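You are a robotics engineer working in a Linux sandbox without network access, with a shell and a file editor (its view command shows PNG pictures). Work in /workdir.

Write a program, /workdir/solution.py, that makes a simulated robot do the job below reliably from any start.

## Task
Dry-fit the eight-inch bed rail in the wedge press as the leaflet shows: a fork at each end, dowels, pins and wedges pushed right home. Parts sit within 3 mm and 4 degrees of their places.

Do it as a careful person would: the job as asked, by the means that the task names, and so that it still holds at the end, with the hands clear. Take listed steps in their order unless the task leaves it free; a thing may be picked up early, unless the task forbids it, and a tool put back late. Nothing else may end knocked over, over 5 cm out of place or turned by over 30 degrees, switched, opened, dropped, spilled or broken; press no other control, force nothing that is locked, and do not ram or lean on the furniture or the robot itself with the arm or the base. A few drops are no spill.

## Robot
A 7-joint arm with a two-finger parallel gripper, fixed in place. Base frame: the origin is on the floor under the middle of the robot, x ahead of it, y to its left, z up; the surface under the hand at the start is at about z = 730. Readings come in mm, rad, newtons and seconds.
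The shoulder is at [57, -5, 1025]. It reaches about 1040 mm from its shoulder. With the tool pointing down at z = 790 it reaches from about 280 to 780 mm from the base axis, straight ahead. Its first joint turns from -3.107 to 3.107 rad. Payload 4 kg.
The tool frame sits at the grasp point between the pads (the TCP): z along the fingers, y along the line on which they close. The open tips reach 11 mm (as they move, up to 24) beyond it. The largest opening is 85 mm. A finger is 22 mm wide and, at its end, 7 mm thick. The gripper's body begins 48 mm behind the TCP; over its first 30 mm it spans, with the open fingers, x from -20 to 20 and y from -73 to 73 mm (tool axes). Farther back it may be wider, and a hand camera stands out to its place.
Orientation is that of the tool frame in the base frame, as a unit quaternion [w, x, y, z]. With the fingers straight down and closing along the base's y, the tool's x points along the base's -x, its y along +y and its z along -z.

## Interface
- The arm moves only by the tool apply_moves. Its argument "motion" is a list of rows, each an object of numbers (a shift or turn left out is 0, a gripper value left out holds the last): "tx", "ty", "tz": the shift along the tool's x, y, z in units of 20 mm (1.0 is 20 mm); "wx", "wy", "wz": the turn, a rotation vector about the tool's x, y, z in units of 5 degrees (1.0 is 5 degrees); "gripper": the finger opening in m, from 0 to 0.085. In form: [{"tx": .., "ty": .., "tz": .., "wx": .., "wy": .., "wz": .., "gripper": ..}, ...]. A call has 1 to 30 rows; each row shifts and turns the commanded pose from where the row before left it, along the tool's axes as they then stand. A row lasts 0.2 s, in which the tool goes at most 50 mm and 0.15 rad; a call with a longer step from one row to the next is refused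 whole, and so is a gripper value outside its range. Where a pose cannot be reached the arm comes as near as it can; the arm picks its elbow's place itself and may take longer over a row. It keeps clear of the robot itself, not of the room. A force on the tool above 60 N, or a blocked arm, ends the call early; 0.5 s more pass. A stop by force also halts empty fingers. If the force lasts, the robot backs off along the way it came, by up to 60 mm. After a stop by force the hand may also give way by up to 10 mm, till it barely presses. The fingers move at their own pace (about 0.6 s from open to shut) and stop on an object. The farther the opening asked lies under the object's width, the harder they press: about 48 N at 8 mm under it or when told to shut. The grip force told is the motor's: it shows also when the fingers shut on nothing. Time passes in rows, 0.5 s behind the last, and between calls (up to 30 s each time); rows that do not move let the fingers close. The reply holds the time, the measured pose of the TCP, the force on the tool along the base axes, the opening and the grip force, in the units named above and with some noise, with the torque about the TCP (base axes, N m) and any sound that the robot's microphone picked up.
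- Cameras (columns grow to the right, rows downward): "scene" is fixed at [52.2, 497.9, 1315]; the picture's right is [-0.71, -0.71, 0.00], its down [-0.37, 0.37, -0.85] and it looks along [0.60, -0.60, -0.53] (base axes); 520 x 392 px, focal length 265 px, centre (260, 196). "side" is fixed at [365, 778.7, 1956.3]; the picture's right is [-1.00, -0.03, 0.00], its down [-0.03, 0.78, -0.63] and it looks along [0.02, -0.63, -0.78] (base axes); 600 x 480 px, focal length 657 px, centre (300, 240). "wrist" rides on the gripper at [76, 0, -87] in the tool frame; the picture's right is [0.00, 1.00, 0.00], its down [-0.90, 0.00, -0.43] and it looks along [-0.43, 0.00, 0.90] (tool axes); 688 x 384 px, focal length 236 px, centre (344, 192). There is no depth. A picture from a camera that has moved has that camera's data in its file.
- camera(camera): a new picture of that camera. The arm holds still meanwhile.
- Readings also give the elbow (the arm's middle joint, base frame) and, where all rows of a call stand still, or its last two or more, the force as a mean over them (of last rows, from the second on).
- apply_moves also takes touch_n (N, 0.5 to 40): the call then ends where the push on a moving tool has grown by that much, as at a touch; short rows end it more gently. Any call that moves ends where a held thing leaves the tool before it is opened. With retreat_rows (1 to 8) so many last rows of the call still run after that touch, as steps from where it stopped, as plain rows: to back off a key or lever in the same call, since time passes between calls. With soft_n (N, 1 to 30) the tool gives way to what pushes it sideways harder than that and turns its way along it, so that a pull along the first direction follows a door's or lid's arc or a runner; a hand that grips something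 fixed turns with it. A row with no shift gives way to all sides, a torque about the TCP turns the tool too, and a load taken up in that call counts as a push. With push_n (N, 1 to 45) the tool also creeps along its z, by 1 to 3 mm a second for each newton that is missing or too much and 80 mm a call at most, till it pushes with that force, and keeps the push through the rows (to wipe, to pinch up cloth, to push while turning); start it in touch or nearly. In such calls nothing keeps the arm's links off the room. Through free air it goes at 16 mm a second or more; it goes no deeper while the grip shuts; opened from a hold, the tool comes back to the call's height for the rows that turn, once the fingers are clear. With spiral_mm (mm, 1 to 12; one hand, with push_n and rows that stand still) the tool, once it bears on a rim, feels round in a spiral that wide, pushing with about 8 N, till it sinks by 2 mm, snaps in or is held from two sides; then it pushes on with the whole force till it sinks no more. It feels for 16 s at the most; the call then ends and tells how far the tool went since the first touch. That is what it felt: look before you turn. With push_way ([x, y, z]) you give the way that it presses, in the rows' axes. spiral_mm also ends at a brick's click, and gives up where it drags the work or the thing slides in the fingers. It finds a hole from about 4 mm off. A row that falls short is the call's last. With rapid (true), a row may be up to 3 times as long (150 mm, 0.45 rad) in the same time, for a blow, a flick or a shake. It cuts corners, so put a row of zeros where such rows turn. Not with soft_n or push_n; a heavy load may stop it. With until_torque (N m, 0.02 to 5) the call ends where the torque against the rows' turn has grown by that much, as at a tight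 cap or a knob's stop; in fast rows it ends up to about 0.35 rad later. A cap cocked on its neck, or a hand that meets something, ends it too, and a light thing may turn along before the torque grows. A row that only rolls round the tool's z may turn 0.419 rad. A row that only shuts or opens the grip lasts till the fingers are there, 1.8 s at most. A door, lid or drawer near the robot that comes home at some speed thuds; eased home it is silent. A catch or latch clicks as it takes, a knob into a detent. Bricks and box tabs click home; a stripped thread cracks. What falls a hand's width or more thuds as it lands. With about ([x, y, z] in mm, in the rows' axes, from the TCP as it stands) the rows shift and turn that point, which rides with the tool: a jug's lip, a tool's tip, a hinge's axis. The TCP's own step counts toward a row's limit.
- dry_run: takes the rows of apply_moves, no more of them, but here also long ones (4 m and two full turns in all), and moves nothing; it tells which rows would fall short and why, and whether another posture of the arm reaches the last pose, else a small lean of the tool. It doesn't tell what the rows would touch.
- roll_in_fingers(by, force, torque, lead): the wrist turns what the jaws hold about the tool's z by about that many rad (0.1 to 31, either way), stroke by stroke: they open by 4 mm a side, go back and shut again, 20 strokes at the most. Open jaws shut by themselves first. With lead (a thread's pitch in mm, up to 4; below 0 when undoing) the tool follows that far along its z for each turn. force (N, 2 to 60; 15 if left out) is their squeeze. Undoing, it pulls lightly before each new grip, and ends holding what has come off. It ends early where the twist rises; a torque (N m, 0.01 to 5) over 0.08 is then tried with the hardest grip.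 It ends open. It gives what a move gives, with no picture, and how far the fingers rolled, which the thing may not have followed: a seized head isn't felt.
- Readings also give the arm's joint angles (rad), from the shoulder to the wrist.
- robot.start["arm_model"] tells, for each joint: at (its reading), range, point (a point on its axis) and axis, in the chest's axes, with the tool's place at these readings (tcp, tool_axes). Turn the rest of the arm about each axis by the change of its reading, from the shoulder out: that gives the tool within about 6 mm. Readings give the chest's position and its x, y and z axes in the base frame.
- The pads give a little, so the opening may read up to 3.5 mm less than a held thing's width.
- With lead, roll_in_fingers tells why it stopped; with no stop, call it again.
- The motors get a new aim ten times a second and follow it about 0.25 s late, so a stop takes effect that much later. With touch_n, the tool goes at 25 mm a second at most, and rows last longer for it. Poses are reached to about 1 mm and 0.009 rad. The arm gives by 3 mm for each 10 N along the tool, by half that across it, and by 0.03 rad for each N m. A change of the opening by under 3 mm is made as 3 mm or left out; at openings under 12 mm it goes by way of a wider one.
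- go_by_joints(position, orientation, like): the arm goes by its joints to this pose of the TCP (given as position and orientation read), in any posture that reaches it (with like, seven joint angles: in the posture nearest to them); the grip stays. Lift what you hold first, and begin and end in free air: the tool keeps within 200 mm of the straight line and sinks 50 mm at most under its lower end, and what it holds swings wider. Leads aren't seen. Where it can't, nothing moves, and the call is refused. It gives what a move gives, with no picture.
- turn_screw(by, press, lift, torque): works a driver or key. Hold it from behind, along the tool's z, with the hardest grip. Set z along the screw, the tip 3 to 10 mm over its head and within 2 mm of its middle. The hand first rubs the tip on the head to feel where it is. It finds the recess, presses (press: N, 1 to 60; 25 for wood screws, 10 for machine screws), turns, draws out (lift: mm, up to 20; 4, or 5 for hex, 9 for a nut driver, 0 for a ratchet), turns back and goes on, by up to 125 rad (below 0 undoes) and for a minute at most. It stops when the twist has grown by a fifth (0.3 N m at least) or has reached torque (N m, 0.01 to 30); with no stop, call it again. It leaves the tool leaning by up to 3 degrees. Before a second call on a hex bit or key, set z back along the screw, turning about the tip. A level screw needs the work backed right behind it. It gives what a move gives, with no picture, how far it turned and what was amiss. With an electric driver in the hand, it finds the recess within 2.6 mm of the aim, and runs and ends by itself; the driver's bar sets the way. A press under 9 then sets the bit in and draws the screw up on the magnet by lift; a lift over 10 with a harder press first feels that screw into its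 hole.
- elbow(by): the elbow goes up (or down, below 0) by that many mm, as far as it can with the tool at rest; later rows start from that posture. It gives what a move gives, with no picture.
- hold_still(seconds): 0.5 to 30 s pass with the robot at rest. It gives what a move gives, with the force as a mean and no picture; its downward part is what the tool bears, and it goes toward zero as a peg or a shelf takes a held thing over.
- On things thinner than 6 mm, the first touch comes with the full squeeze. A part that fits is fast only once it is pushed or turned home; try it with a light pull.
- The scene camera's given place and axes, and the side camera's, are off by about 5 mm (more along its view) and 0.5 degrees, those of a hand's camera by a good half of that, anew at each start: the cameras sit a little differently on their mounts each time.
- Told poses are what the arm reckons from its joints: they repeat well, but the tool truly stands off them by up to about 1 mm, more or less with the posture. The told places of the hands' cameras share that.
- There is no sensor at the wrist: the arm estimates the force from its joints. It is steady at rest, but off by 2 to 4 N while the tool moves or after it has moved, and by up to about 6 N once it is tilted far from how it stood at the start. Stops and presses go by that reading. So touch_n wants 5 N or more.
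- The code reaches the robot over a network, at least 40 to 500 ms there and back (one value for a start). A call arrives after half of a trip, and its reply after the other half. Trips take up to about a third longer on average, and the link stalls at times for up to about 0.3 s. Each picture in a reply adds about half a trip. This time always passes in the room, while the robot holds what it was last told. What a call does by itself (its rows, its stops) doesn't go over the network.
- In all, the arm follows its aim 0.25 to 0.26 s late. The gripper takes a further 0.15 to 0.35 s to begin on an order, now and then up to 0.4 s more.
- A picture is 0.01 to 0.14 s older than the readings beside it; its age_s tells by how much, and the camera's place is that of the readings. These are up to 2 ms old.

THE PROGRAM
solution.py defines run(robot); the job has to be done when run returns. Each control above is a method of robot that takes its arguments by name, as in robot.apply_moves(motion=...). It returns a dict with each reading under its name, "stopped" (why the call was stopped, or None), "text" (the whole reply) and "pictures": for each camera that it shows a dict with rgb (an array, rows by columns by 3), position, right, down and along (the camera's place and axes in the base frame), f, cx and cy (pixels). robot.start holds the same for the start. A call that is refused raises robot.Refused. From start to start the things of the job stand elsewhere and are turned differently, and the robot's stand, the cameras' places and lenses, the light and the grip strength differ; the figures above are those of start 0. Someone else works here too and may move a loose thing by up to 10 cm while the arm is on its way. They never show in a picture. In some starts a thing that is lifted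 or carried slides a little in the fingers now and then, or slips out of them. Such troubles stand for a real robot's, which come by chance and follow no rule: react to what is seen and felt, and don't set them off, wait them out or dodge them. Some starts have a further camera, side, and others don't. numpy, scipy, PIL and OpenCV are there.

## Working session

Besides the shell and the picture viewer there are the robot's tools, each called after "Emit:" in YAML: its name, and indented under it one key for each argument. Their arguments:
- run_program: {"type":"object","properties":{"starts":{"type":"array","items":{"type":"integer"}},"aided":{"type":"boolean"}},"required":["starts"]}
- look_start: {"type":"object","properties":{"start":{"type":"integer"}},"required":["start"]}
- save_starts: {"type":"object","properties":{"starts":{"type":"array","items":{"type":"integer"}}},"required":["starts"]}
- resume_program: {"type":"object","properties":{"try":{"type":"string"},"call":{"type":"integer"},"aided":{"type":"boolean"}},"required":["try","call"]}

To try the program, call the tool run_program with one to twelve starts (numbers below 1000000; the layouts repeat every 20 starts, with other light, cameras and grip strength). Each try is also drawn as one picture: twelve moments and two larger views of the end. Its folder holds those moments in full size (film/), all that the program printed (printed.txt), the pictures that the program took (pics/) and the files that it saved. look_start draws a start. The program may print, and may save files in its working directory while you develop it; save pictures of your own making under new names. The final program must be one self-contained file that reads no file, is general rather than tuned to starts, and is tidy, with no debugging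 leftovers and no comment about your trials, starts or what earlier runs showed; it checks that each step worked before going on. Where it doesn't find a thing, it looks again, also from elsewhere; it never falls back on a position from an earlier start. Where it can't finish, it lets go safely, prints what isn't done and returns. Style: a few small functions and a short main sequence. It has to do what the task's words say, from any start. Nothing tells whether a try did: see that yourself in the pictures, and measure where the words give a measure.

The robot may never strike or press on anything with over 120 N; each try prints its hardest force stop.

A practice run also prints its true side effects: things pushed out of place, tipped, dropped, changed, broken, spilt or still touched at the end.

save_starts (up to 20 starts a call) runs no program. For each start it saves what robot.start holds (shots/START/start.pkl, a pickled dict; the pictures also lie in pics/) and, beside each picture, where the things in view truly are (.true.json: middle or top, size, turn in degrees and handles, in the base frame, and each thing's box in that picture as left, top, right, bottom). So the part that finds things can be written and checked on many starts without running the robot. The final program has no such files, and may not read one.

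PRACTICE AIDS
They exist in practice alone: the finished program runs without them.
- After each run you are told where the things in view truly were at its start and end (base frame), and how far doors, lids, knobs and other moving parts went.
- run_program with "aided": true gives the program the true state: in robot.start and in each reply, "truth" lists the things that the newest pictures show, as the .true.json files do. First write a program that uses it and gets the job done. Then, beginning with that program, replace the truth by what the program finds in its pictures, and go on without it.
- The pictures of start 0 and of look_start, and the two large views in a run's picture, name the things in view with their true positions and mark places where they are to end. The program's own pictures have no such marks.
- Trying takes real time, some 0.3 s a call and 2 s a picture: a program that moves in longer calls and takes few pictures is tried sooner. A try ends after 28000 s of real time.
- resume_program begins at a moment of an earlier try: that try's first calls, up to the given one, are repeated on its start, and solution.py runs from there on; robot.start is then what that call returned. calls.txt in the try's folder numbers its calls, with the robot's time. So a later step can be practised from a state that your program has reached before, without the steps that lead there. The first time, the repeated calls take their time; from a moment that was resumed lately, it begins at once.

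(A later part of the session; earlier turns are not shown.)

```bash
cd /workdir && cat src/d_vision.py src/e_plan.py
```

```text
# ---------------------------------------------------------------- seeing

def camera_pose(picture):
    pose = frame(picture["position"])
    pose[:3, :3] = Rotation.from_matrix(np.c_[picture["right"], picture["down"], picture["along"]]).as_matrix()
    return pose


class View:
    """A picture of the hand camera, with the pose of the tool that it was taken from."""

    def __init__(self, picture, tool, opening):
        self.tool, self.focal = tool, picture["f"]
        self.centre = np.array([picture["cx"], picture["cy"]]) - 0.5
        self.light = cv2.GaussianBlur((picture["rgb"] / np.float32(255)) ** 2.2, (0, 0), 0.6)
        self.tones = np.log(self.light + 0.002) @ TONES
        self.size = np.array(self.light.shape[1::-1])
        self.hand = Thing("hand", gripper_shape(round(opening)), pose=tool)

    def pixels(self, points):
        """Where points that are given in the camera's frame lie in the picture."""
        return points[..., :2] / np.maximum(points[..., 2:], 1) * self.focal + self.centre

    def shows(self, points):
        pixels = self.pixels(points)
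        return (points[:, 2] > 20) & np.all((pixels > 3) & (pixels < self.size - 4), 1)

    def index(self, pixels):
        return pixels.round().astype(int) @ (1, self.size[0])

    def blank(self, image, shape, pose):
        """Clear the pixels of a shape that has this pose in the camera's frame."""
        for corners in (apply(pose, solid.corners) for solid in shape.solids):
            if corners[:, 2].min() > 2:
                cv2.fillConvexPoly(image, cv2.convexHull(self.pixels(corners).astype(np.int32)), 0)

    def sample(self, image, pixels, kind=cv2.INTER_LINEAR):
        return cv2.remap(image, pixels.astype(np.float32), None, kind, borderMode=cv2.BORDER_REPLICATE)

    def edges_near(self, pixels, normals, reach):
        """Offset and sharpness of the likeliest edge on the normal through each pixel."""
        steps = np.arange(-reach - 1, reach + 1.01, 0.5)
        lines = pixels[:, None] + steps[:, None] * normals[:, None]
        light = sum(self.sample(self.light, lines + k * normals[:, None, ::-1] * (1, -1), cv2.INTER_CUBIC)
                    for k in (-1, 0, 1)) / 3
        slope, contrast = [norm(v[:, 2:] - v[:, :-2], axis=2) for v in (light, 255 * np.abs(light) ** (1 / 2.2))]
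        peaks = (slope[:, 1:-1] >= slope[:, :-2]) & (slope[:, 1:-1] > slope[:, 2:])
        merit = peaks * np.minimum(contrast[:, 1:-1], 30) * np.exp(-(steps[2:-2] / reach) ** 2)
        rows, best = np.arange(len(pixels)), merit.argmax(1)
        a, b, c = (slope[rows, best + k] for k in range(3))
        offsets = steps[best + 2] + np.clip(0.25 * (a - c) / (a - 2 * b + c - 1e-9), -0.5, 0.5)
        return offsets, np.clip((contrast[rows, best + 1] - 4) / 14, 0, 1) * (merit.max(1) > 0)


class Sight:
    """Finds the things in views. It knows them all, as they hide each other."""

    def __init__(self, things, mount):
        self.things, self.told_mount, self.mount = things, mount, mount
        self.cast, self.clarity = np.zeros(3, np.float32), 1.0

    def in_camera(self, thing, view):
        return inv(view.tool @ self.mount) @ thing.pose_at(view.tool)

    def unhidden(self, points, view):
        """Which of these points in the camera's frame can be seen."""
        clear = view.shows(points)
        for thing in [view.hand] + [t for t in self.things if t.pose is not None]:
            back = inv(self.in_camera(thing, view))
            if clear.any():
                clear[clear] = ~thing.shape.hides(apply(back, points[clear]), back[:3, 3])
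        return clear

    def visible_edges(self, thing, view):
        pose = self.in_camera(thing, view)
        facing = thing.shape.facing(inv(pose)[:3, 3])
        return facing[self.unhidden(apply(pose, thing.shape.points[facing]), view)]

    def measure(self, thing, seen, reach, pivot):
        """For edge points: how they move with the thing and the mount, their offset, sharpness and length."""
        shape, rows = thing.shape, [np.zeros((0, 15))]
        for view, chosen in seen:
            if len(chosen):
                pose = self.in_camera(thing, view)
                points = apply(pose, shape.points[chosen])
                pixels = view.pixels(points)
                along = (view.pixels(points + 0.1 * shape.tangents[chosen] @ pose[:3, :3].T) - pixels) * 10
                normals = unit(along)[:, ::-1] * (-1, 1)
                pull = np.c_[normals, -np.sum(normals * points[:, :2], 1) / points[:, 2]] * view.focal / points[:, 2:]
                own, arms = pull @ (pose @ pivot)[:3, :3], apply(inv(pivot), shape.points[chosen])
                rows.append(np.c_[own, np.radians(np.cross(arms, own)), -pull, np.radians(np.cross(pull, points)),
                                  *view.edges_near(pixels, normals, reach), norm(along, axis=1) * shape.lengths[chosen]])
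        return np.vstack(rows)[:, :12], *np.vstack(rows)[:, 12:].T

    def refine(self, thing, views, slack, reaches=(6, 4, 2.5, 1.5, 1.5), mount_slack=(1e-4, 1e-4)):
        """Fit the thing's pose to the edges. The slack tells how far it may be off, along and about level axes."""
        start, mount, step = thing.pose if thing.grip is None else thing.grip, self.mount, np.zeros(12)
        pivot, stiffness = thing.pivot(views[0].tool), np.diag(np.r_[slack, np.repeat(mount_slack, 3)] ** -2.0)
        for turn, reach in enumerate(reaches):
            if turn % 3 == 0:
                seen = [(view, self.visible_edges(thing, view)) for view in views]
            moves, offsets, sharpness, lengths = self.measure(thing, seen, reach, pivot)
            change = np.zeros(12)
            for scale in (2, 1, 0.5, 0.3):
                misses = (offsets - moves @ change) / (reach * scale)
                weighted = moves.T * sharpness * lengths / (1 + misses ** 2) ** 2 / (1.2 + lengths.sum() / 400)
                change = np.linalg.solve(weighted @ moves + stiffness, weighted @ offsets - stiffness @ step)
            step += change
            thing.put(start @ pivot @ frame(step[:3], step[3:6]) @ inv(pivot))
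            self.mount = mount @ frame(step[6:9], step[9:])

    def merit(self, thing, views, axis=None):
        """The share of the thing's edges that is found, or of those that tell its place along an axis."""
        seen = [(view, self.visible_edges(thing, view)) for view in views]
        moves, offsets, sharpness, lengths = self.measure(thing, seen, 1.5, thing.pivot(views[0].tool))
        if axis is not None:
            lengths = lengths * np.abs(moves[:, axis]) / np.abs(moves[:, axis]).max(initial=1e-6)
        found = np.minimum(2 * sharpness, 1) * (np.abs(offsets) < 0.8)
        return found @ lengths / (lengths.sum() + (20 if axis is None else 4)) / self.clarity

    def refit_held(self, part, view):
        """Fit a part in the fingers. It is taken to have slid down or swung only where that fits much better."""
        before, pivot, play = part.grip, part.pivot(view.tool), part.hold.play
        self.refine(part, [view], (0.2 * play, 0.3, 0.2, 0.01, 0.05, 0.1), (2.5, 1.5, 1.5))
        fits = [(self.merit(part, [view], 2) + 0.17, part.grip)]
        for drop, swing in itertools.product(range(0, 22, 5), (0, 6 * play, -6 * play)):
            part.grip = before @ pivot @ spin(y=swing) @ shift(z=-drop) @ inv(pivot)
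            slack = 0.3 if part.long else 8 * play, 0.4, 3, 0.01, 0.05 + 3 * play, 0.1
            self.refine(part, [view], slack, (8, 6, 4, 2.5, 1.5, 1.5))
            move = np.abs(unframe(inv(before @ pivot) @ part.grip @ pivot))
            doubt = (min(move[2], 8) + min(move[4], 5) / max(play, 0.25)) / 100
            fits.append((self.merit(part, [view], 2) - doubt, part.grip))
        part.grip = max(fits, key=lambda fit: fit[0])[1]

    def balance(self, views):
        """Learn the colour cast and the brightness from the mat, the bluest wide area at the bench's height."""
        points, tones = np.mgrid[0:700:15, -700:400:15, BENCH_Z:BENCH_Z + 1].reshape(3, -1).T, []
        for view in views:
            seen = apply(inv(view.tool @ self.mount), points)
            columns, rows = view.pixels(seen[self.unhidden(seen, view)]).astype(int).T
            tones.append(view.tones[rows, columns])
        tones = np.vstack(tones)
        warmth = tones[:, 0] + tones[:, 1]
        self.cast = np.median(tones[warmth < np.percentile(warmth, 8) + 0.25], 0) - np.float32(MAT_TONE)

    def likeness(self, view, colour):
        """How well each pixel matches the colour, which bleaches where it is too bright for the camera."""
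        logs = np.minimum((np.linspace(*colour, 16) + self.cast) @ inv(TONES), 0)
        level = view.tones @ inv(TONES).sum(1)
        expected = np.dstack([np.interp(level, logs.sum(1), tone) for tone in (logs @ TONES).T])
        spread = 0.1 + 0.06 * abs(colour[0][0]), 0.1 + 0.04 * abs(colour[0][1]), 0.35
        return np.float32(1 / (1 + (np.sum(((view.tones - expected) / spread) ** 2, 2) / 5) ** 3))

    def open_pixels(self, view, sought):
        """The pixels that show neither the hand nor a known thing that may hide the one sought."""
        mask = np.ones(view.light.shape[:2], np.float32)
        for thing in [view.hand] + [t for t in self.things if t.pose is not None and t is not sought]:
            if thing.hides_others:
                view.blank(mask, thing.shape, self.in_camera(thing, view))
        return mask

    def colour_slices(self, thing, views, planes, cells):
        """On each plane: how well the views agree that the thing's colour is there."""
        totals = np.zeros((len(planes), cells[1], cells[0], 2), np.float32)
        for view in views:
            mask = self.open_pixels(view, thing)
            layers = np.dstack([mask * (1 - self.likeness(view, thing.colour)), mask])
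            for total, plane in zip(totals, planes):
                rays = (inv(view.tool @ self.mount) @ plane)[:3, [0, 1, 3]]
                warp = np.vstack([rays[:2] * view.focal + np.outer(view.centre, rays[2]), rays[2]])
                ahead = rays[2, 0] * np.arange(cells[0]) + rays[2, 1] * np.arange(cells[1])[:, None] + rays[2, 2] > 20
                total += ahead[..., None] * cv2.warpPerspective(
                    layers, warp, cells, flags=cv2.INTER_LINEAR | cv2.WARP_INVERSE_MAP)
        return np.clip((totals[..., 1] - 1.5 * totals[..., 0] + 0.1) / (totals[..., 1] + 0.3), 0, 1)

    def guesses(self, thing, views, ground, span, rest):
        """Poses on the ground, at most span from its origin, where the colour has the thing's outline."""
        body = thing.shape.painted
        corners = apply(rest, body.corners)
        radius, low, high = norm(corners[:, :2], axis=1).max(), corners[:, 2].min(), corners[:, 2].max()
        cell, heights = np.clip(radius / 14, 1.5, 4), low + (high - low) * np.array([0.05, 0.5, 0.93])
        half, n = np.ceil(np.divide(span, cell)).astype(int), int(radius / cell) + 5
        planes = [ground @ shift(*-half * cell, z) @ np.diag([cell, cell, 1, 1]) for z in heights]
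        slices = self.colour_slices(thing, views, planes, tuple(2 * half + 1))
        grid = np.mgrid[-n:n + 1, -n:n + 1][::-1].reshape(2, -1).T * cell
        gaps = [body.distance(apply(inv(rest), np.c_[grid, np.full(len(grid), z)])).reshape(2 * n + 1, -1)
                for z in heights]
        masks = [(gap < 0, (gap > cell) & (gap < 4 * cell)) for gap in gaps]
        kernels = [np.float32(inside / inside.sum() - ring / ring.sum()) for inside, ring in masks]
        found = []
        for yaw in np.linspace(0, 360, int(3.2 * radius / cell), endpoint=False):
            turn = cv2.getRotationMatrix2D((n, n), -yaw, 1)
            score = np.mean([cv2.filter2D(layer, -1, cv2.warpAffine(kernel, turn, kernel.shape))
                             for layer, kernel in zip(slices, kernels)], 0)
            peaks = np.argwhere((score >= cv2.dilate(score, np.ones((9, 9)))) & (score > max(0.12, 0.6 * score.max())))
            found += [(score[row, column], ground @ frame((*((column, row) - half) * cell, 0), (0, 0, yaw)) @ rest)
                      for row, column in peaks[np.argsort(-score[tuple(peaks.T)])[:4]]]
        return found

    def clues(self, thing, view):
        """Maps of what no known thing explains: edges in each of eight directions, and the thing's colour."""
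        known, colour = np.zeros(view.light.shape[:2], np.uint8), self.likeness(view, thing.colour)
        for other in (t for t in self.things if t.pose is not None and t is not thing):
            pose = self.in_camera(other, view)
            for pixel in view.pixels(apply(pose, other.shape.points[self.visible_edges(other, view)])):
                cv2.circle(known, pixel.round().astype(int), 1, 1, 2)
            if other.name == thing.name:
                view.blank(colour, other.shape.painted, pose)
        dx, dy = [cv2.Sobel(255 * view.light ** (1 / 2.2), -1, *order, scale=1 / 8) for order in ((1, 0), (0, 1))]
        slopes = np.array([norm(dx * np.sin(angle) - dy * np.cos(angle), axis=2) for angle in np.arange(8) * np.pi / 8])
        edges = np.float32(np.clip((slopes - 2 * np.roll(slopes, 4, 0) - 2) / 8, 0, 1) * (1 - known))
        return np.array([cv2.blur(cv2.dilate(layer, np.ones((3, 3))), (3, 3)) for layer in edges] + [colour])

    def stencil(self, thing, view):
        """Where 32 edge points and the flesh of the thing lie in the maps of clues, counted from its core."""
        shape, pose = thing.shape, self.in_camera(thing, view)
        facing = shape.facing(inv(pose)[:3, 3])
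        a, b = [view.pixels(apply(pose, shape.points[facing] + k * shape.tangents[facing])) for k in (0, 0.1)]
        lengths = np.cumsum(norm(b - a, axis=1) * shape.lengths[facing])
        chosen = np.searchsorted(lengths, (np.arange(32) + 0.5) / 32 * lengths[-1])
        layers = np.r_[np.round(heading((b - a)[chosen].T) / 22.5) % 8, np.full(len(shape.flesh), 8)]
        pixels = np.vstack([a[chosen], view.pixels(apply(pose, shape.flesh))]) - view.pixels(apply(pose, shape.core))
        return layers.astype(int) * view.size.prod() + view.index(pixels)

    def tumbled(self, part, views, places):
        """Poses in any turn, with the part's core at one of the places, where its colour and edges show."""
        maps, found = [self.clues(part, view) for view in views], []
        seen = [apply(inv(view.tool @ self.mount), places) for view in views]
        at = np.array([view.index(view.pixels(points)) * view.shows(points) for view, points in zip(views, seen)])
        tint = np.array([layers[8].flat[index] * (index > 0) for layers, index in zip(maps, at)])
        keep = np.flatnonzero(tint.sum(0) > 1.2)
        weights = np.array([self.unhidden(points[keep], view) for view, points in zip(views, seen)])
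        weights = weights / (weights.sum(0) + 0.5)
        tinted = np.sum(tint[:, keep] * weights, 0) > 0.55
        keep, weights = keep[tinted], weights[:, tinted]
        tiles = np.round(places[keep] / 60) @ (1, 100, 10000)
        turns = np.random.default_rng(0).normal(size=(int(part.shape.radius ** 2 / (4 if part.axis.any() else 2)), 4))
        for tile, turn in itertools.product(set(tiles), Rotation.from_quat(turns).as_rotvec(degrees=True)):
            some, rest, score = keep[tiles == tile], spin(*turn) @ frame(-part.shape.core), 0
            part.pose = frame(places[some].mean(0)) @ rest
            for view, layers, index, weight in zip(views, maps, at, weights[:, tiles == tile]):
                if weight.any():
                    hits = layers.take(index[some, None] + self.stencil(part, view), mode="clip")
                    score = score + weight * hits[:, :32].mean(1) * hits[:, 32:].mean(1)
            found.append((score.max(), frame(places[some[score.argmax()]]) @ rest))
        return found

    def ranked(self, thing, views, guesses, slack=(10, 10, 2, 0.03, 0.03, 10), tries=6):
        """Fit the thing from the best of these guesses that differ. Gives merits and poses, the best first."""
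        fits, tried = [], []
        for score, thing.pose in sorted(guesses, key=lambda guess: -guess[0]):
            corners = apply(thing.pose, thing.shape.corners)
            if all(norm(corners[:, None] - other, axis=2).min(1).max() > 6 + thing.shape.radius / 8 for other in tried):
                self.refine(thing, views, slack, (8, 6, 5, 4, 3, 2.5, 1.5, 1.5))
                fits.append((score ** 0.25 * self.merit(thing, views), thing.pose))
                tried.append(corners)
            if len(fits) == tries:
                break
        return sorted(fits, key=lambda fit: -fit[0])

    def search(self, thing, views, ground, span):
        """Set the thing to its likeliest pose as it is laid out on the ground. Gives the merit of that pose."""
        fits = self.ranked(thing, views, self.guesses(thing, views, ground, span, thing.rest))
        merit, thing.pose = fits[0] if fits else (0, None)
        return merit

    def fit_freely(self, part, views):
        """Fit a part that may lie in any way."""
        self.refine(part, views, (5, 5, 5, 10, 10, 10), (8, 6, 4, 3, 2.5, 1.5, 1.5))
        part.lay()
        self.refine(part, views, (5, 5, 5, 0.03, 0.03, 10), (3, 2, 1.5))

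# ---------------------------------------------------------------- planning

MARGINS = (20, 12, 6, 3)


def polar(tool):
    return np.r_[bearing(tool[:3, 3]), norm((tool[:3, 3] - SHOULDER)[:2]), tool[2, 3], tool_angles(tool)]


def from_polar(angle, radius, z, yaw, tilt=0, lean=0):
    return tool_pose(apply(frame((*SHOULDER[:2], z), (0, 0, angle)), (radius, 0, 0)), yaw, tilt, lean)


def lookout(angle, twist=0):
    """A pose that is high over everything on the bench."""
    return from_polar(angle, 360, BENCH_Z + 440, angle + twist, 10)


def raised(tool, z, upright=False):
    """The reachable pose at this height that is nearest to being straight over the tool."""
    angle, radius, _, yaw, tilt, lean = polar(tool)
    for r in np.linspace(radius, 430, int(abs(radius - 430) / 15) + 2):
        pose = from_polar(angle, r, z, yaw, *(() if upright else (tilt, lean)))
        if forearm(pose) is not None and forearm(shift(z=8) @ pose) is not None:
            break
    return pose


def arc(start, end):
    """Poses on a way round the robot, without the start."""
    a, b = polar(start), polar(end)
    return [from_polar(*v) for v in np.linspace(a, b, int(abs(b[0] - a[0]) / 15) + 2)[1:]]


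class Space:
    """The room between obstacles, for the hand at some opening and what it holds."""

    def __init__(self, obstacles, opening, held=None):
        self.obstacles, self.hand, self.held = obstacles, gripper_shape(round(opening)), held

    def gap(self, tool):
        """The least distance of the obstacles from the hand, the forearm and the held thing."""
        joints = forearm(tool)
        if joints is None:
            return -FAR
        bodies = [Thing("hand", self.hand, pose=tool), Thing("wrist", WRIST_SHAPE, pose=tool)]
        if self.held is not None:
            bodies.append(Thing(self.held.name, self.held.shape, pose=self.held.pose_at(tool)))
        link = np.linspace(*joints, 12)
        return min([body.gap(*self.obstacles) for body in bodies]
                   + [thing.shape.distance(apply(inv(thing.pose), link)).min() - 50
                      for thing in self.obstacles if thing.shape in (PRESS, LEAFLET, WALL_AND_SHELVES)])

    def clear(self, poses, margin):
        steps = [p for a, b in zip(poses, poses[1:]) for p in between(a, b, 14, 4)]
        return all(self.gap(pose) > margin for k in (7, 3, 5, 1, 6, 2, 4, 0) for pose in steps[k::8])

    def climb(self, tool, z, margin, upright=False):
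        """A way from the tool up to this height, straight or after a step aside, or None."""
        least = min(margin, self.gap(tool) - 1)
        steps = [(0, 0)] + list(itertools.product((25, 60), (180, 135, -135, 90, -90, 45, -45, 0)))
        for distance, angle in steps:
            aside = frame(apply(spin(z=bearing(tool[:3, 3]) + angle), (distance, 0, 0))) @ tool
            way = [tool, aside, raised(aside, z, upright)]
            if self.gap(way[-1]) > margin and self.clear(way, least):
                return way
        return None

    def route(self, start, goal, floor):
        """Poses that lead to the goal and cross over as low as may be, but not under the floor."""
        heights = np.arange(max(start[2, 3], goal[2, 3], floor), BENCH_Z + 500, 35)
        for margin, z, upright in itertools.product(MARGINS, heights, (False, True)):
            up = self.climb(start, z, margin, upright)
            down = up and self.climb(goal, z, margin, upright)
            if down and self.clear(up[-1:] + arc(up[-1], down[-1]), margin):
                return up + up[-1:] + arc(up[-1], down[-1]) + down[::-1]
        raise Trouble("there is no clear way for the arm")

    def cost(self, poses):
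        """How awkward these poses are: tight, steep, or with the last joint turned far."""
        steepness, gap = np.degrees(np.arccos(np.clip(-poses[0][2, 2], -1, 1))), 8
        for pose in poses:
            gap = min(gap, self.gap(pose)) if steepness < 65 else 0
            if gap <= 1:
                return np.inf
        twist = abs(tool_angles(poses[0])[0] - bearing(poses[0][:3, 3]))
        return 3 * (8 - gap) + max(0, steepness - 35) / 3 + twist / 100


Plan = collections.namedtuple("Plan", "cost part pose hold")


def grasps(part, choices, obstacles):
    """Plans for picking the part up with those of the holds that there is room for. What was tried costs more."""
    for hold in choices:
        space, poses = Space(obstacles, hold.opening), [part.pose @ turn for turn in part.turns]
        costs = [space.cost([tool, tool @ shift(z=-22), tool @ shift(z=-45), shift(z=45) @ tool])
                 + sum(12 for old in part.tried if norm(unframe(inv(old) @ tool)) < 18) for tool in poses @ hold.tool]
        if min(costs) < np.inf:
            yield Plan(hold.penalty + min(costs), part, poses[np.argmin(costs)], hold)


def best_plan(picks, seat, obstacles):
    """The one of these plans that best suits the seat too, or None.

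    Its pose is the part's, turned so that the hold sets it into the seat as it is."""
    best = Plan(np.inf, None, None, None)
    for cost, part, pose, hold in picks:
        if hold.penalty >= best.cost:
            break
        for turn in seat.turns if cost < best.cost else ():
            total = cost + Space(obstacles, hold.width + 8).cost([on @ turn @ hold.tool for on in seat.path()[::-1]])
            if total < best.cost:
                best = Plan(total, part, pose @ inv(turn), hold._replace(tool=turn @ hold.tool))
    return best if best.part else None


def plan_fitting(part, seat, obstacles):
    """The best plan that takes the part straight to the seat, or None."""
    return best_plan(grasps(part, part.holds, obstacles), seat, obstacles)
```

```bash
cd /workdir && cat src/f_cell.py src/g_find.py
```

```text
# ---------------------------------------------------------------- the work cell

class Seat:
    """Where a part belongs on its base.

    lead: the shifts from there that lead to it, the last one at its mouth.  short: how far from home
    the fingers let go of it.  enough: how far from home it may be let go of, to be pushed home."""

    def __init__(self, kind, base, place, lead, turns=HALF_TURN, short=0, enough=4):
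        self.kind, self.base, self.place, self.lead, self.turns = kind, base, place, np.array(lead, float), turns
        self.way, self.short, self.enough = -np.round(unit(self.lead[-1])), short, enough
        self.part = None

    def pose(self, away=(0, 0, 0)):
        return self.base.pose @ frame(away) @ self.place

    @property
    def direction(self):
        return self.base.pose[:3, :3] @ self.way

    def path(self):
        return [self.pose(away) for away in self.lead] + [self.pose(-self.short * self.way)]

    def offset(self, pose):
        """How a part at this pose stands off the seat, along and about the base's axes."""
        place = frame(self.place[:3, 3])
        return unframe(inv(self.base.pose @ place) @ pose @ inv(self.place) @ place)

    def left(self, pose):
        """How far a part at this pose has still to go in."""
        return -self.offset(pose)[:3] @ self.way


def make_seats(press, wide):
    """The seats in the order of the leaflet."""
    fork_z = BASE_TOP + WIDE + NARROW - FORK_SLOT
    batten_z = fork_z + FORK_HEIGHT
    return (
        [Seat("wide board", press, shift(z=BASE_TOP), [(0, 66, 62), (0, 0, 62), (0, 0, 44)], enough=20)]
        + [Seat("dowel", wide, shift(x, 0, WIDE - 22), [(-np.sign(x) * 12, 0, 62), (0, 0, 28)], short=6, enough=10)
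           for x in DOWEL_HOLES]
        + [Seat("narrow board", wide, shift(z=WIDE), [(0, 66, 42), (0, 0, 42), (0, 0, 28)], enough=12)]
        + [Seat("fork", press, shift(a * FORK_X, 0, fork_z), [(-a * 30, 0, 115), (0, 0, 96)], enough=20) for a in BOTH]
        + [Seat("batten", press, shift(z=batten_z), [(0, 0, 85), (0, 0, 66)], enough=12)]
        + [Seat("pin", press, frame((a * POST_X, POST_FRONT, PIN_Z), (0, 0, 90)), [(0, 100, 0), (0, 79, 0)], ROLLS, 0, 20)
           for a in BOTH]
        + [Seat("wedge", press, frame((a * POST_OUTER, 0, batten_z + BATTEN_HEIGHT), (0, 0, 90 - a * 90)),
                [(a * 78, 0, 16), (a * 72, 0, 2)], [np.eye(4)], 20, 28) for a in BOTH])


class Cell:
    """The robot with what it knows of the bench."""

    def __init__(self, robot):
        self.arm, self.parts = Arm(robot), make_parts()
        self.press, self.leaflet = Thing("press", PRESS, PINE), Thing("leaflet", LEAFLET)
        self.block, self.cradle = Thing("dowel block", DOWEL_BLOCK, BEECH), Thing("pin cradle", PIN_CRADLE, BEECH)
        self.bench, self.walls, self.rack = Thing("bench", BENCH), Thing("walls", WALL_AND_SHELVES), Thing("rack", RACK)
        self.room = [self.bench, self.walls, self.rack, Thing("robot", ROBOT_COLUMN, pose=np.eye(4))]
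        self.sight = Sight([self.press, self.leaflet, self.block, self.cradle] + self.parts,
                           inv(self.arm.tool) @ camera_pose(robot.start["pictures"]["wrist"]))
        self.seats = make_seats(self.press, self.parts[0])
        self.held, self.first_views = None, []

    @property
    def slipped(self):
        return self.held is not None and self.arm.opening < self.held.hold.width - 4.5

    def loose(self, kind=None):
        return [part for part in self.parts
                if kind in (None, part.name) and all(seat.part is not part for seat in self.seats)]

    def obstacles(self, *but):
        return [t for t in self.room + self.sight.things if t.pose is not None and t.grip is None and t not in but]

    def space(self):
        return Space(self.obstacles(), self.arm.opening, self.held)

    def tool_at(self, seat, away=(0, 0, 0)):
        """The tool pose that has the held part this far from its seat."""
        return seat.pose(away) @ inv(self.held.grip)

    def shifted_to(self, seat, away):
        """The aim that brings the held part there by a mere shift, as the arm scatters anew with each turn."""
        aim = self.arm.aim.copy()
        aim[:3, 3] = seat.pose(away)[:3, 3] - self.arm.tool[:3, :3] @ self.held.grip[:3, 3]
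        return aim

    def go_round(self, goal, floor):
        """Go round the obstacles, in stages that are short enough to keep the elbow up."""
        way = [self.arm.aim] + self.space().route(self.arm.aim, goal, floor)
        poses = [pose for a, b in zip(way, way[1:]) if not np.allclose(a, b) for pose in between(a, b, 30, 6.5)]
        for first in range(0, len(poses), 8):
            self.arm.lift_elbow()
            self.arm.glide(*poses[first:first + 8])

    def travel(self, goal, floor=BENCH_Z + 170):
        """Go to the goal. An upper arm that has rolled over is first rolled back, high over the bench."""
        if abs(self.arm.reading["joint angles"][2]) > 1.8 and not (self.held and self.held.long):
            self.go_round(lookout(bearing(self.arm.aim[:3, 3])), floor)
            self.arm.take_posture(self.arm.aim)
        self.go_round(goal, floor)

    def look(self):
        """Take a picture, and learn from the press in it where the tool stands."""
        picture = self.arm.robot.camera(camera="wrist")["pictures"]["wrist"]
        told = camera_pose(picture) @ inv(self.sight.told_mount)
        view = View(picture, told, self.arm.opening)
        if self.first_views:
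            known = self.press.pose
            self.sight.refine(self.press, [view], np.repeat([0.4, 0.03], 3), (3, 2, 1.5))
            self.arm.register(known @ inv(self.press.pose))
            self.press.pose = known
            view.tool = view.hand.pose = self.arm.offset @ told
        return view

    def views_from(self, poses):
        """Views from those of the poses that there is room for."""
        for pose in poses:
            if self.space().gap(pose) > 15:
                with contextlib.suppress(Trouble):
                    self.travel(pose)
                yield self.look()

    def views_of(self, place, height, yaws=None):
        """Views of a place from this height over it or more, from those sides that the arm gets to."""
        for yaw in bearing(place) + np.array([135, 45, -45, -135]) if yaws is None else yaws:
            poses = (raised(tool_pose(place, yaw) @ shift(0.4 * (z - place[2]) - 60), z)
                     for z in np.arange(min(place[2] + height, BENCH_Z + 400), BENCH_Z + 440, 30))
            yield from itertools.islice(self.views_from(poses), 1)

    def places(self):
        """Places from over which the whole bench is seen."""
        return apply(self.press.pose, [(-350, 70, 0), (-90, 90, 0), (170, 90, 0), (300, -90, 0), (40, -150, 0)])

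# ---------------------------------------------------------------- finding things

# Tool places, yaws and tilts in the press's frame.
VIEWPOINTS = (((-250, 150, 400), 150, 15), ((-380, 60, 350), 180, 10), ((-130, 0, 370), 180, 20), ((130, 0, 370), 180, 0),
              ((250, 110, 400), -150, 15), ((0, 60, 370), -90, 0), ((-200, 110, 400), -60, 15), ((-130, 0, 370), 0, 0),
              ((130, 0, 370), 0, 0), ((330, 40, 380), 0, 20), ((60, 130, 400), 20, 15))


def calibrate(cell, views):
    """Fit the press and the camera's mount to the views. Tells whether they bear the press out."""
    sight, press = cell.sight, cell.press
    if press.pose[:2, 1] @ (press.centre - SHOULDER)[:2] > 0:
        press.pose = press.pose @ spin(z=180)
    press.pose[2, 3], sight.mount, sight.clarity = BENCH_Z, sight.told_mount, 1.0
    sight.refine(press, views, (10, 10, 0.03, 0.2, 0.2, 5), (10, 8, 6, 5, 4, 3, 2.5, 1.5, 1.5), (3, 0.4))
    sight.clarity = sight.merit(press, views)
    print("  PRESS", sight.clarity, unframe(press.pose), len(views)) #D
    cell.bench.pose = cell.walls.pose = cell.rack.pose = press.pose
    return sight.clarity > 0.5


def find_press(cell):
    """Look for the press from where the hand starts, then from elsewhere. Gives views from all round it."""
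    arm, sight, press, start = cell.arm, cell.sight, cell.press, bearing(cell.arm.aim[:3, 3])
    arm.move(shift(z=max(0, BENCH_Z + 440 - arm.aim[2, 3])) @ arm.aim)
    arm.take_posture(lookout(start, -120))
    views = []
    for angle in (start, start / 2 - 20, start / 2 + 20, 50):
        cell.bench.pose = cell.walls.pose = cell.rack.pose = press.pose = None
        views += cell.views_from(lookout(angle, twist) for twist in (-120, 0, 120))
        sight.balance(views)
        if sight.search(press, views, shift(300, -100, BENCH_Z), (500, 700)) and calibrate(cell, views):
            stands = [polar(press.pose @ tool_pose(place, yaw, tilt)) for place, yaw, tilt in VIEWPOINTS]
            around = list(cell.views_from(from_polar(a, np.clip(r, 330, 560), *rest) for a, r, *rest in stands))
            if around and calibrate(cell, around):
                sight.balance(around)
                return around
    raise Stuck("the press is not found")


def survey(cell):
    """Find the press and the things round it, with further views for what isn't seen at once."""
    sight, views = cell.sight, find_press(cell)
    ground, places = cell.press.pose, list(cell.places())
    cell.first_views = views
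    cell.leaflet.pose = sight.ranked(cell.leaflet, views, [(1, ground @ shift(x, -80)) for x in range(-520, -300, 12)],
                                     tries=20)[0][1]
    for thing in [cell.block, cell.cradle] + [part for part in cell.parts if part.name != "dowel"]:
        while sight.search(thing, views, ground @ shift(-50), (600, 300)) < 0.42:
            thing.pose = None
            if not places:
                raise Stuck(f"the {thing.name} is not found")
            views += cell.views_of(places.pop(), 340)
        print("  found", thing.name, round(sight.merit(thing, views), 2), unframe(inv(ground) @ thing.pose)) #D
        cell.block.hides_others = cell.cradle.hides_others = False
    for dowel, place in zip(cell.loose("dowel"), DOWEL_SEATS):
        dowel.pose = cell.block.pose @ frame(place)


def lose(part):
    part.lost = True
    raise Trouble(f"the {part.name} is not where it was")


def confirm(cell, part, view, ends=True):
    """Refit a part where it was seen last. The ends of a long one may be out of view."""
    before = part.pose
    cell.sight.refine(part, [view], (10 if ends else 0.1, 10, 0.3, 0.03, 0.03, 10))
    merit = min(cell.sight.merit(part, [view], axis) for axis in (None, 0 if ends and part.long else None))
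    print("   sees", cell.arm.robot.n, part.name, round(merit, 2), unframe(inv(before) @ part.pose)) #D
    if merit < 0.38:
        part.pose = before
        lose(part)


def landing(cell, part):
    """The pose that the part has when it has dropped straight down."""
    falling, obstacles = copy.copy(part), cell.obstacles(part)
    while falling.gap(*obstacles) > -1.5 and falling.centre[2] > BENCH_Z:
        falling.pose = shift(z=-1.5) @ falling.pose
    return shift(z=2) @ falling.pose


def evidence(cell, part, views, former):
    """How much better these views show the part than the first views do, or than chance near a former place."""
    stayed = any(norm(part.centre - apply(pose, part.shape.middle)) < part.shape.radius / 2
                 and abs(pose[:3, 2] @ part.pose[:3, 2]) > 0.7 for pose in former)
    others = cell.obstacles(part, cell.leaflet)
    solid = [other for other in others if not stayed or other.name in (part.name, "bench")]
    if part.gap(*others) > 6 or part.gap(*solid) < -2.8:
        return 0
    return cell.sight.merit(part, views) - min(cell.sight.merit(part, cell.first_views), 0.3 if stayed else 1)


def candidates(cell, part, views, place, hints):
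    """Lists of poses of a part near this place: as hinted or flat on the bench, then on or against other things."""
    sight = cell.sight
    guesses = [guess for rest in part.lies + [part.rest]
               for guess in sight.guesses(part, views, frame(place), (170 + part.shape.radius,) * 2, rest)]
    yield sight.ranked(part, views, [(1, pose) for pose in hints] + guesses, tries=14)
    for low, high in () if part.long else ((4.5, 110), (BASE_TOP + WIDE + 5, 270)):
        places = place + np.mgrid[-170:171:4, -170:171:4, low:high:4].reshape(3, -1).T
        yield sight.ranked(part, views, sight.tumbled(part, views, places), (5, 5, 5, 10, 10, 10), 30)


def sightings(cell, part, places, former):
    """Evidence and pose of what may be the part near these places, each time checked from close by."""
    for height, place in itertools.product((330, 190), places):
        part.pose = None
        far = list(cell.views_of(place, height))
        views = list(far)
        for fits in candidates(cell, part, views, place, former) if far else ():
            fits = [(evidence(cell, part, views, former), part.pose) for _, part.pose in fits]
            print("   flat", [(round(float(m), 2), apply(inv(cell.press.pose) @ p, part.shape.middle).round()) for m, p in sorted(fits, key=lambda fit: -fit[0])[:3]]) #D
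            for _, part.pose in sorted((fit for fit in fits if fit[0] > 0.18), key=lambda fit: -fit[0])[:2]:
                close = list(cell.views_of(part.centre, 70 + 1.2 * part.shape.radius))
                views += close
                cell.sight.fit_freely(part, close + far)
                print("  find", cell.arm.robot.n, part.name, round(cell.sight.merit(part, close + far), 2), round(evidence(cell, part, close + far, former), 2), apply(inv(cell.press.pose), part.centre), part.pose[2, :3]) #D
                yield evidence(cell, part, close + far, former), part.pose


def find(cell, part):
    """Look for a part that has been moved or has fallen: round where it was seen last, then all over the bench."""
    last, former = np.r_[part.centre[:2], BENCH_Z], [pose for pose in (part.pose, part.origin) if pose is not None]
    cell.travel(raised(cell.arm.aim, BENCH_Z + 360, True))
    cell.arm.set_fingers(85)
    best = 0.2, None
    for places in [last], sorted(cell.places(), key=lambda place: norm(place - last)):
        for sighting in sightings(cell, part, places, former) if best[0] < 0.3 else ():
            best = max(best, sighting, key=lambda fit: fit[0])
            if best[0] > 0.42:
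                break
    part.pose, part.lost = best[1], False
    if part.pose is None:
        raise Stuck(f"the {part.name} is not found")


def inspect(cell, seat):
    """See how a part stands off its seat."""
    part, before = seat.part, seat.part.pose
    for view in cell.views_of(part.centre, 130, heading(cell.press.pose[:3, 0]) + np.array([-90, 0, 180])):
        cell.sight.refine(part, [view], (2 if part.long else 5, 0.05, 1, 0.1, 0.3, 0.1))
        merit = cell.sight.merit(part, [view])
        print("  seated", cell.arm.robot.n, part.name, round(merit, 2), seat.offset(part.pose)) #D
        if merit > 0.45:
            return seat.offset(part.pose)
        part.pose = before
    lose(part)
```

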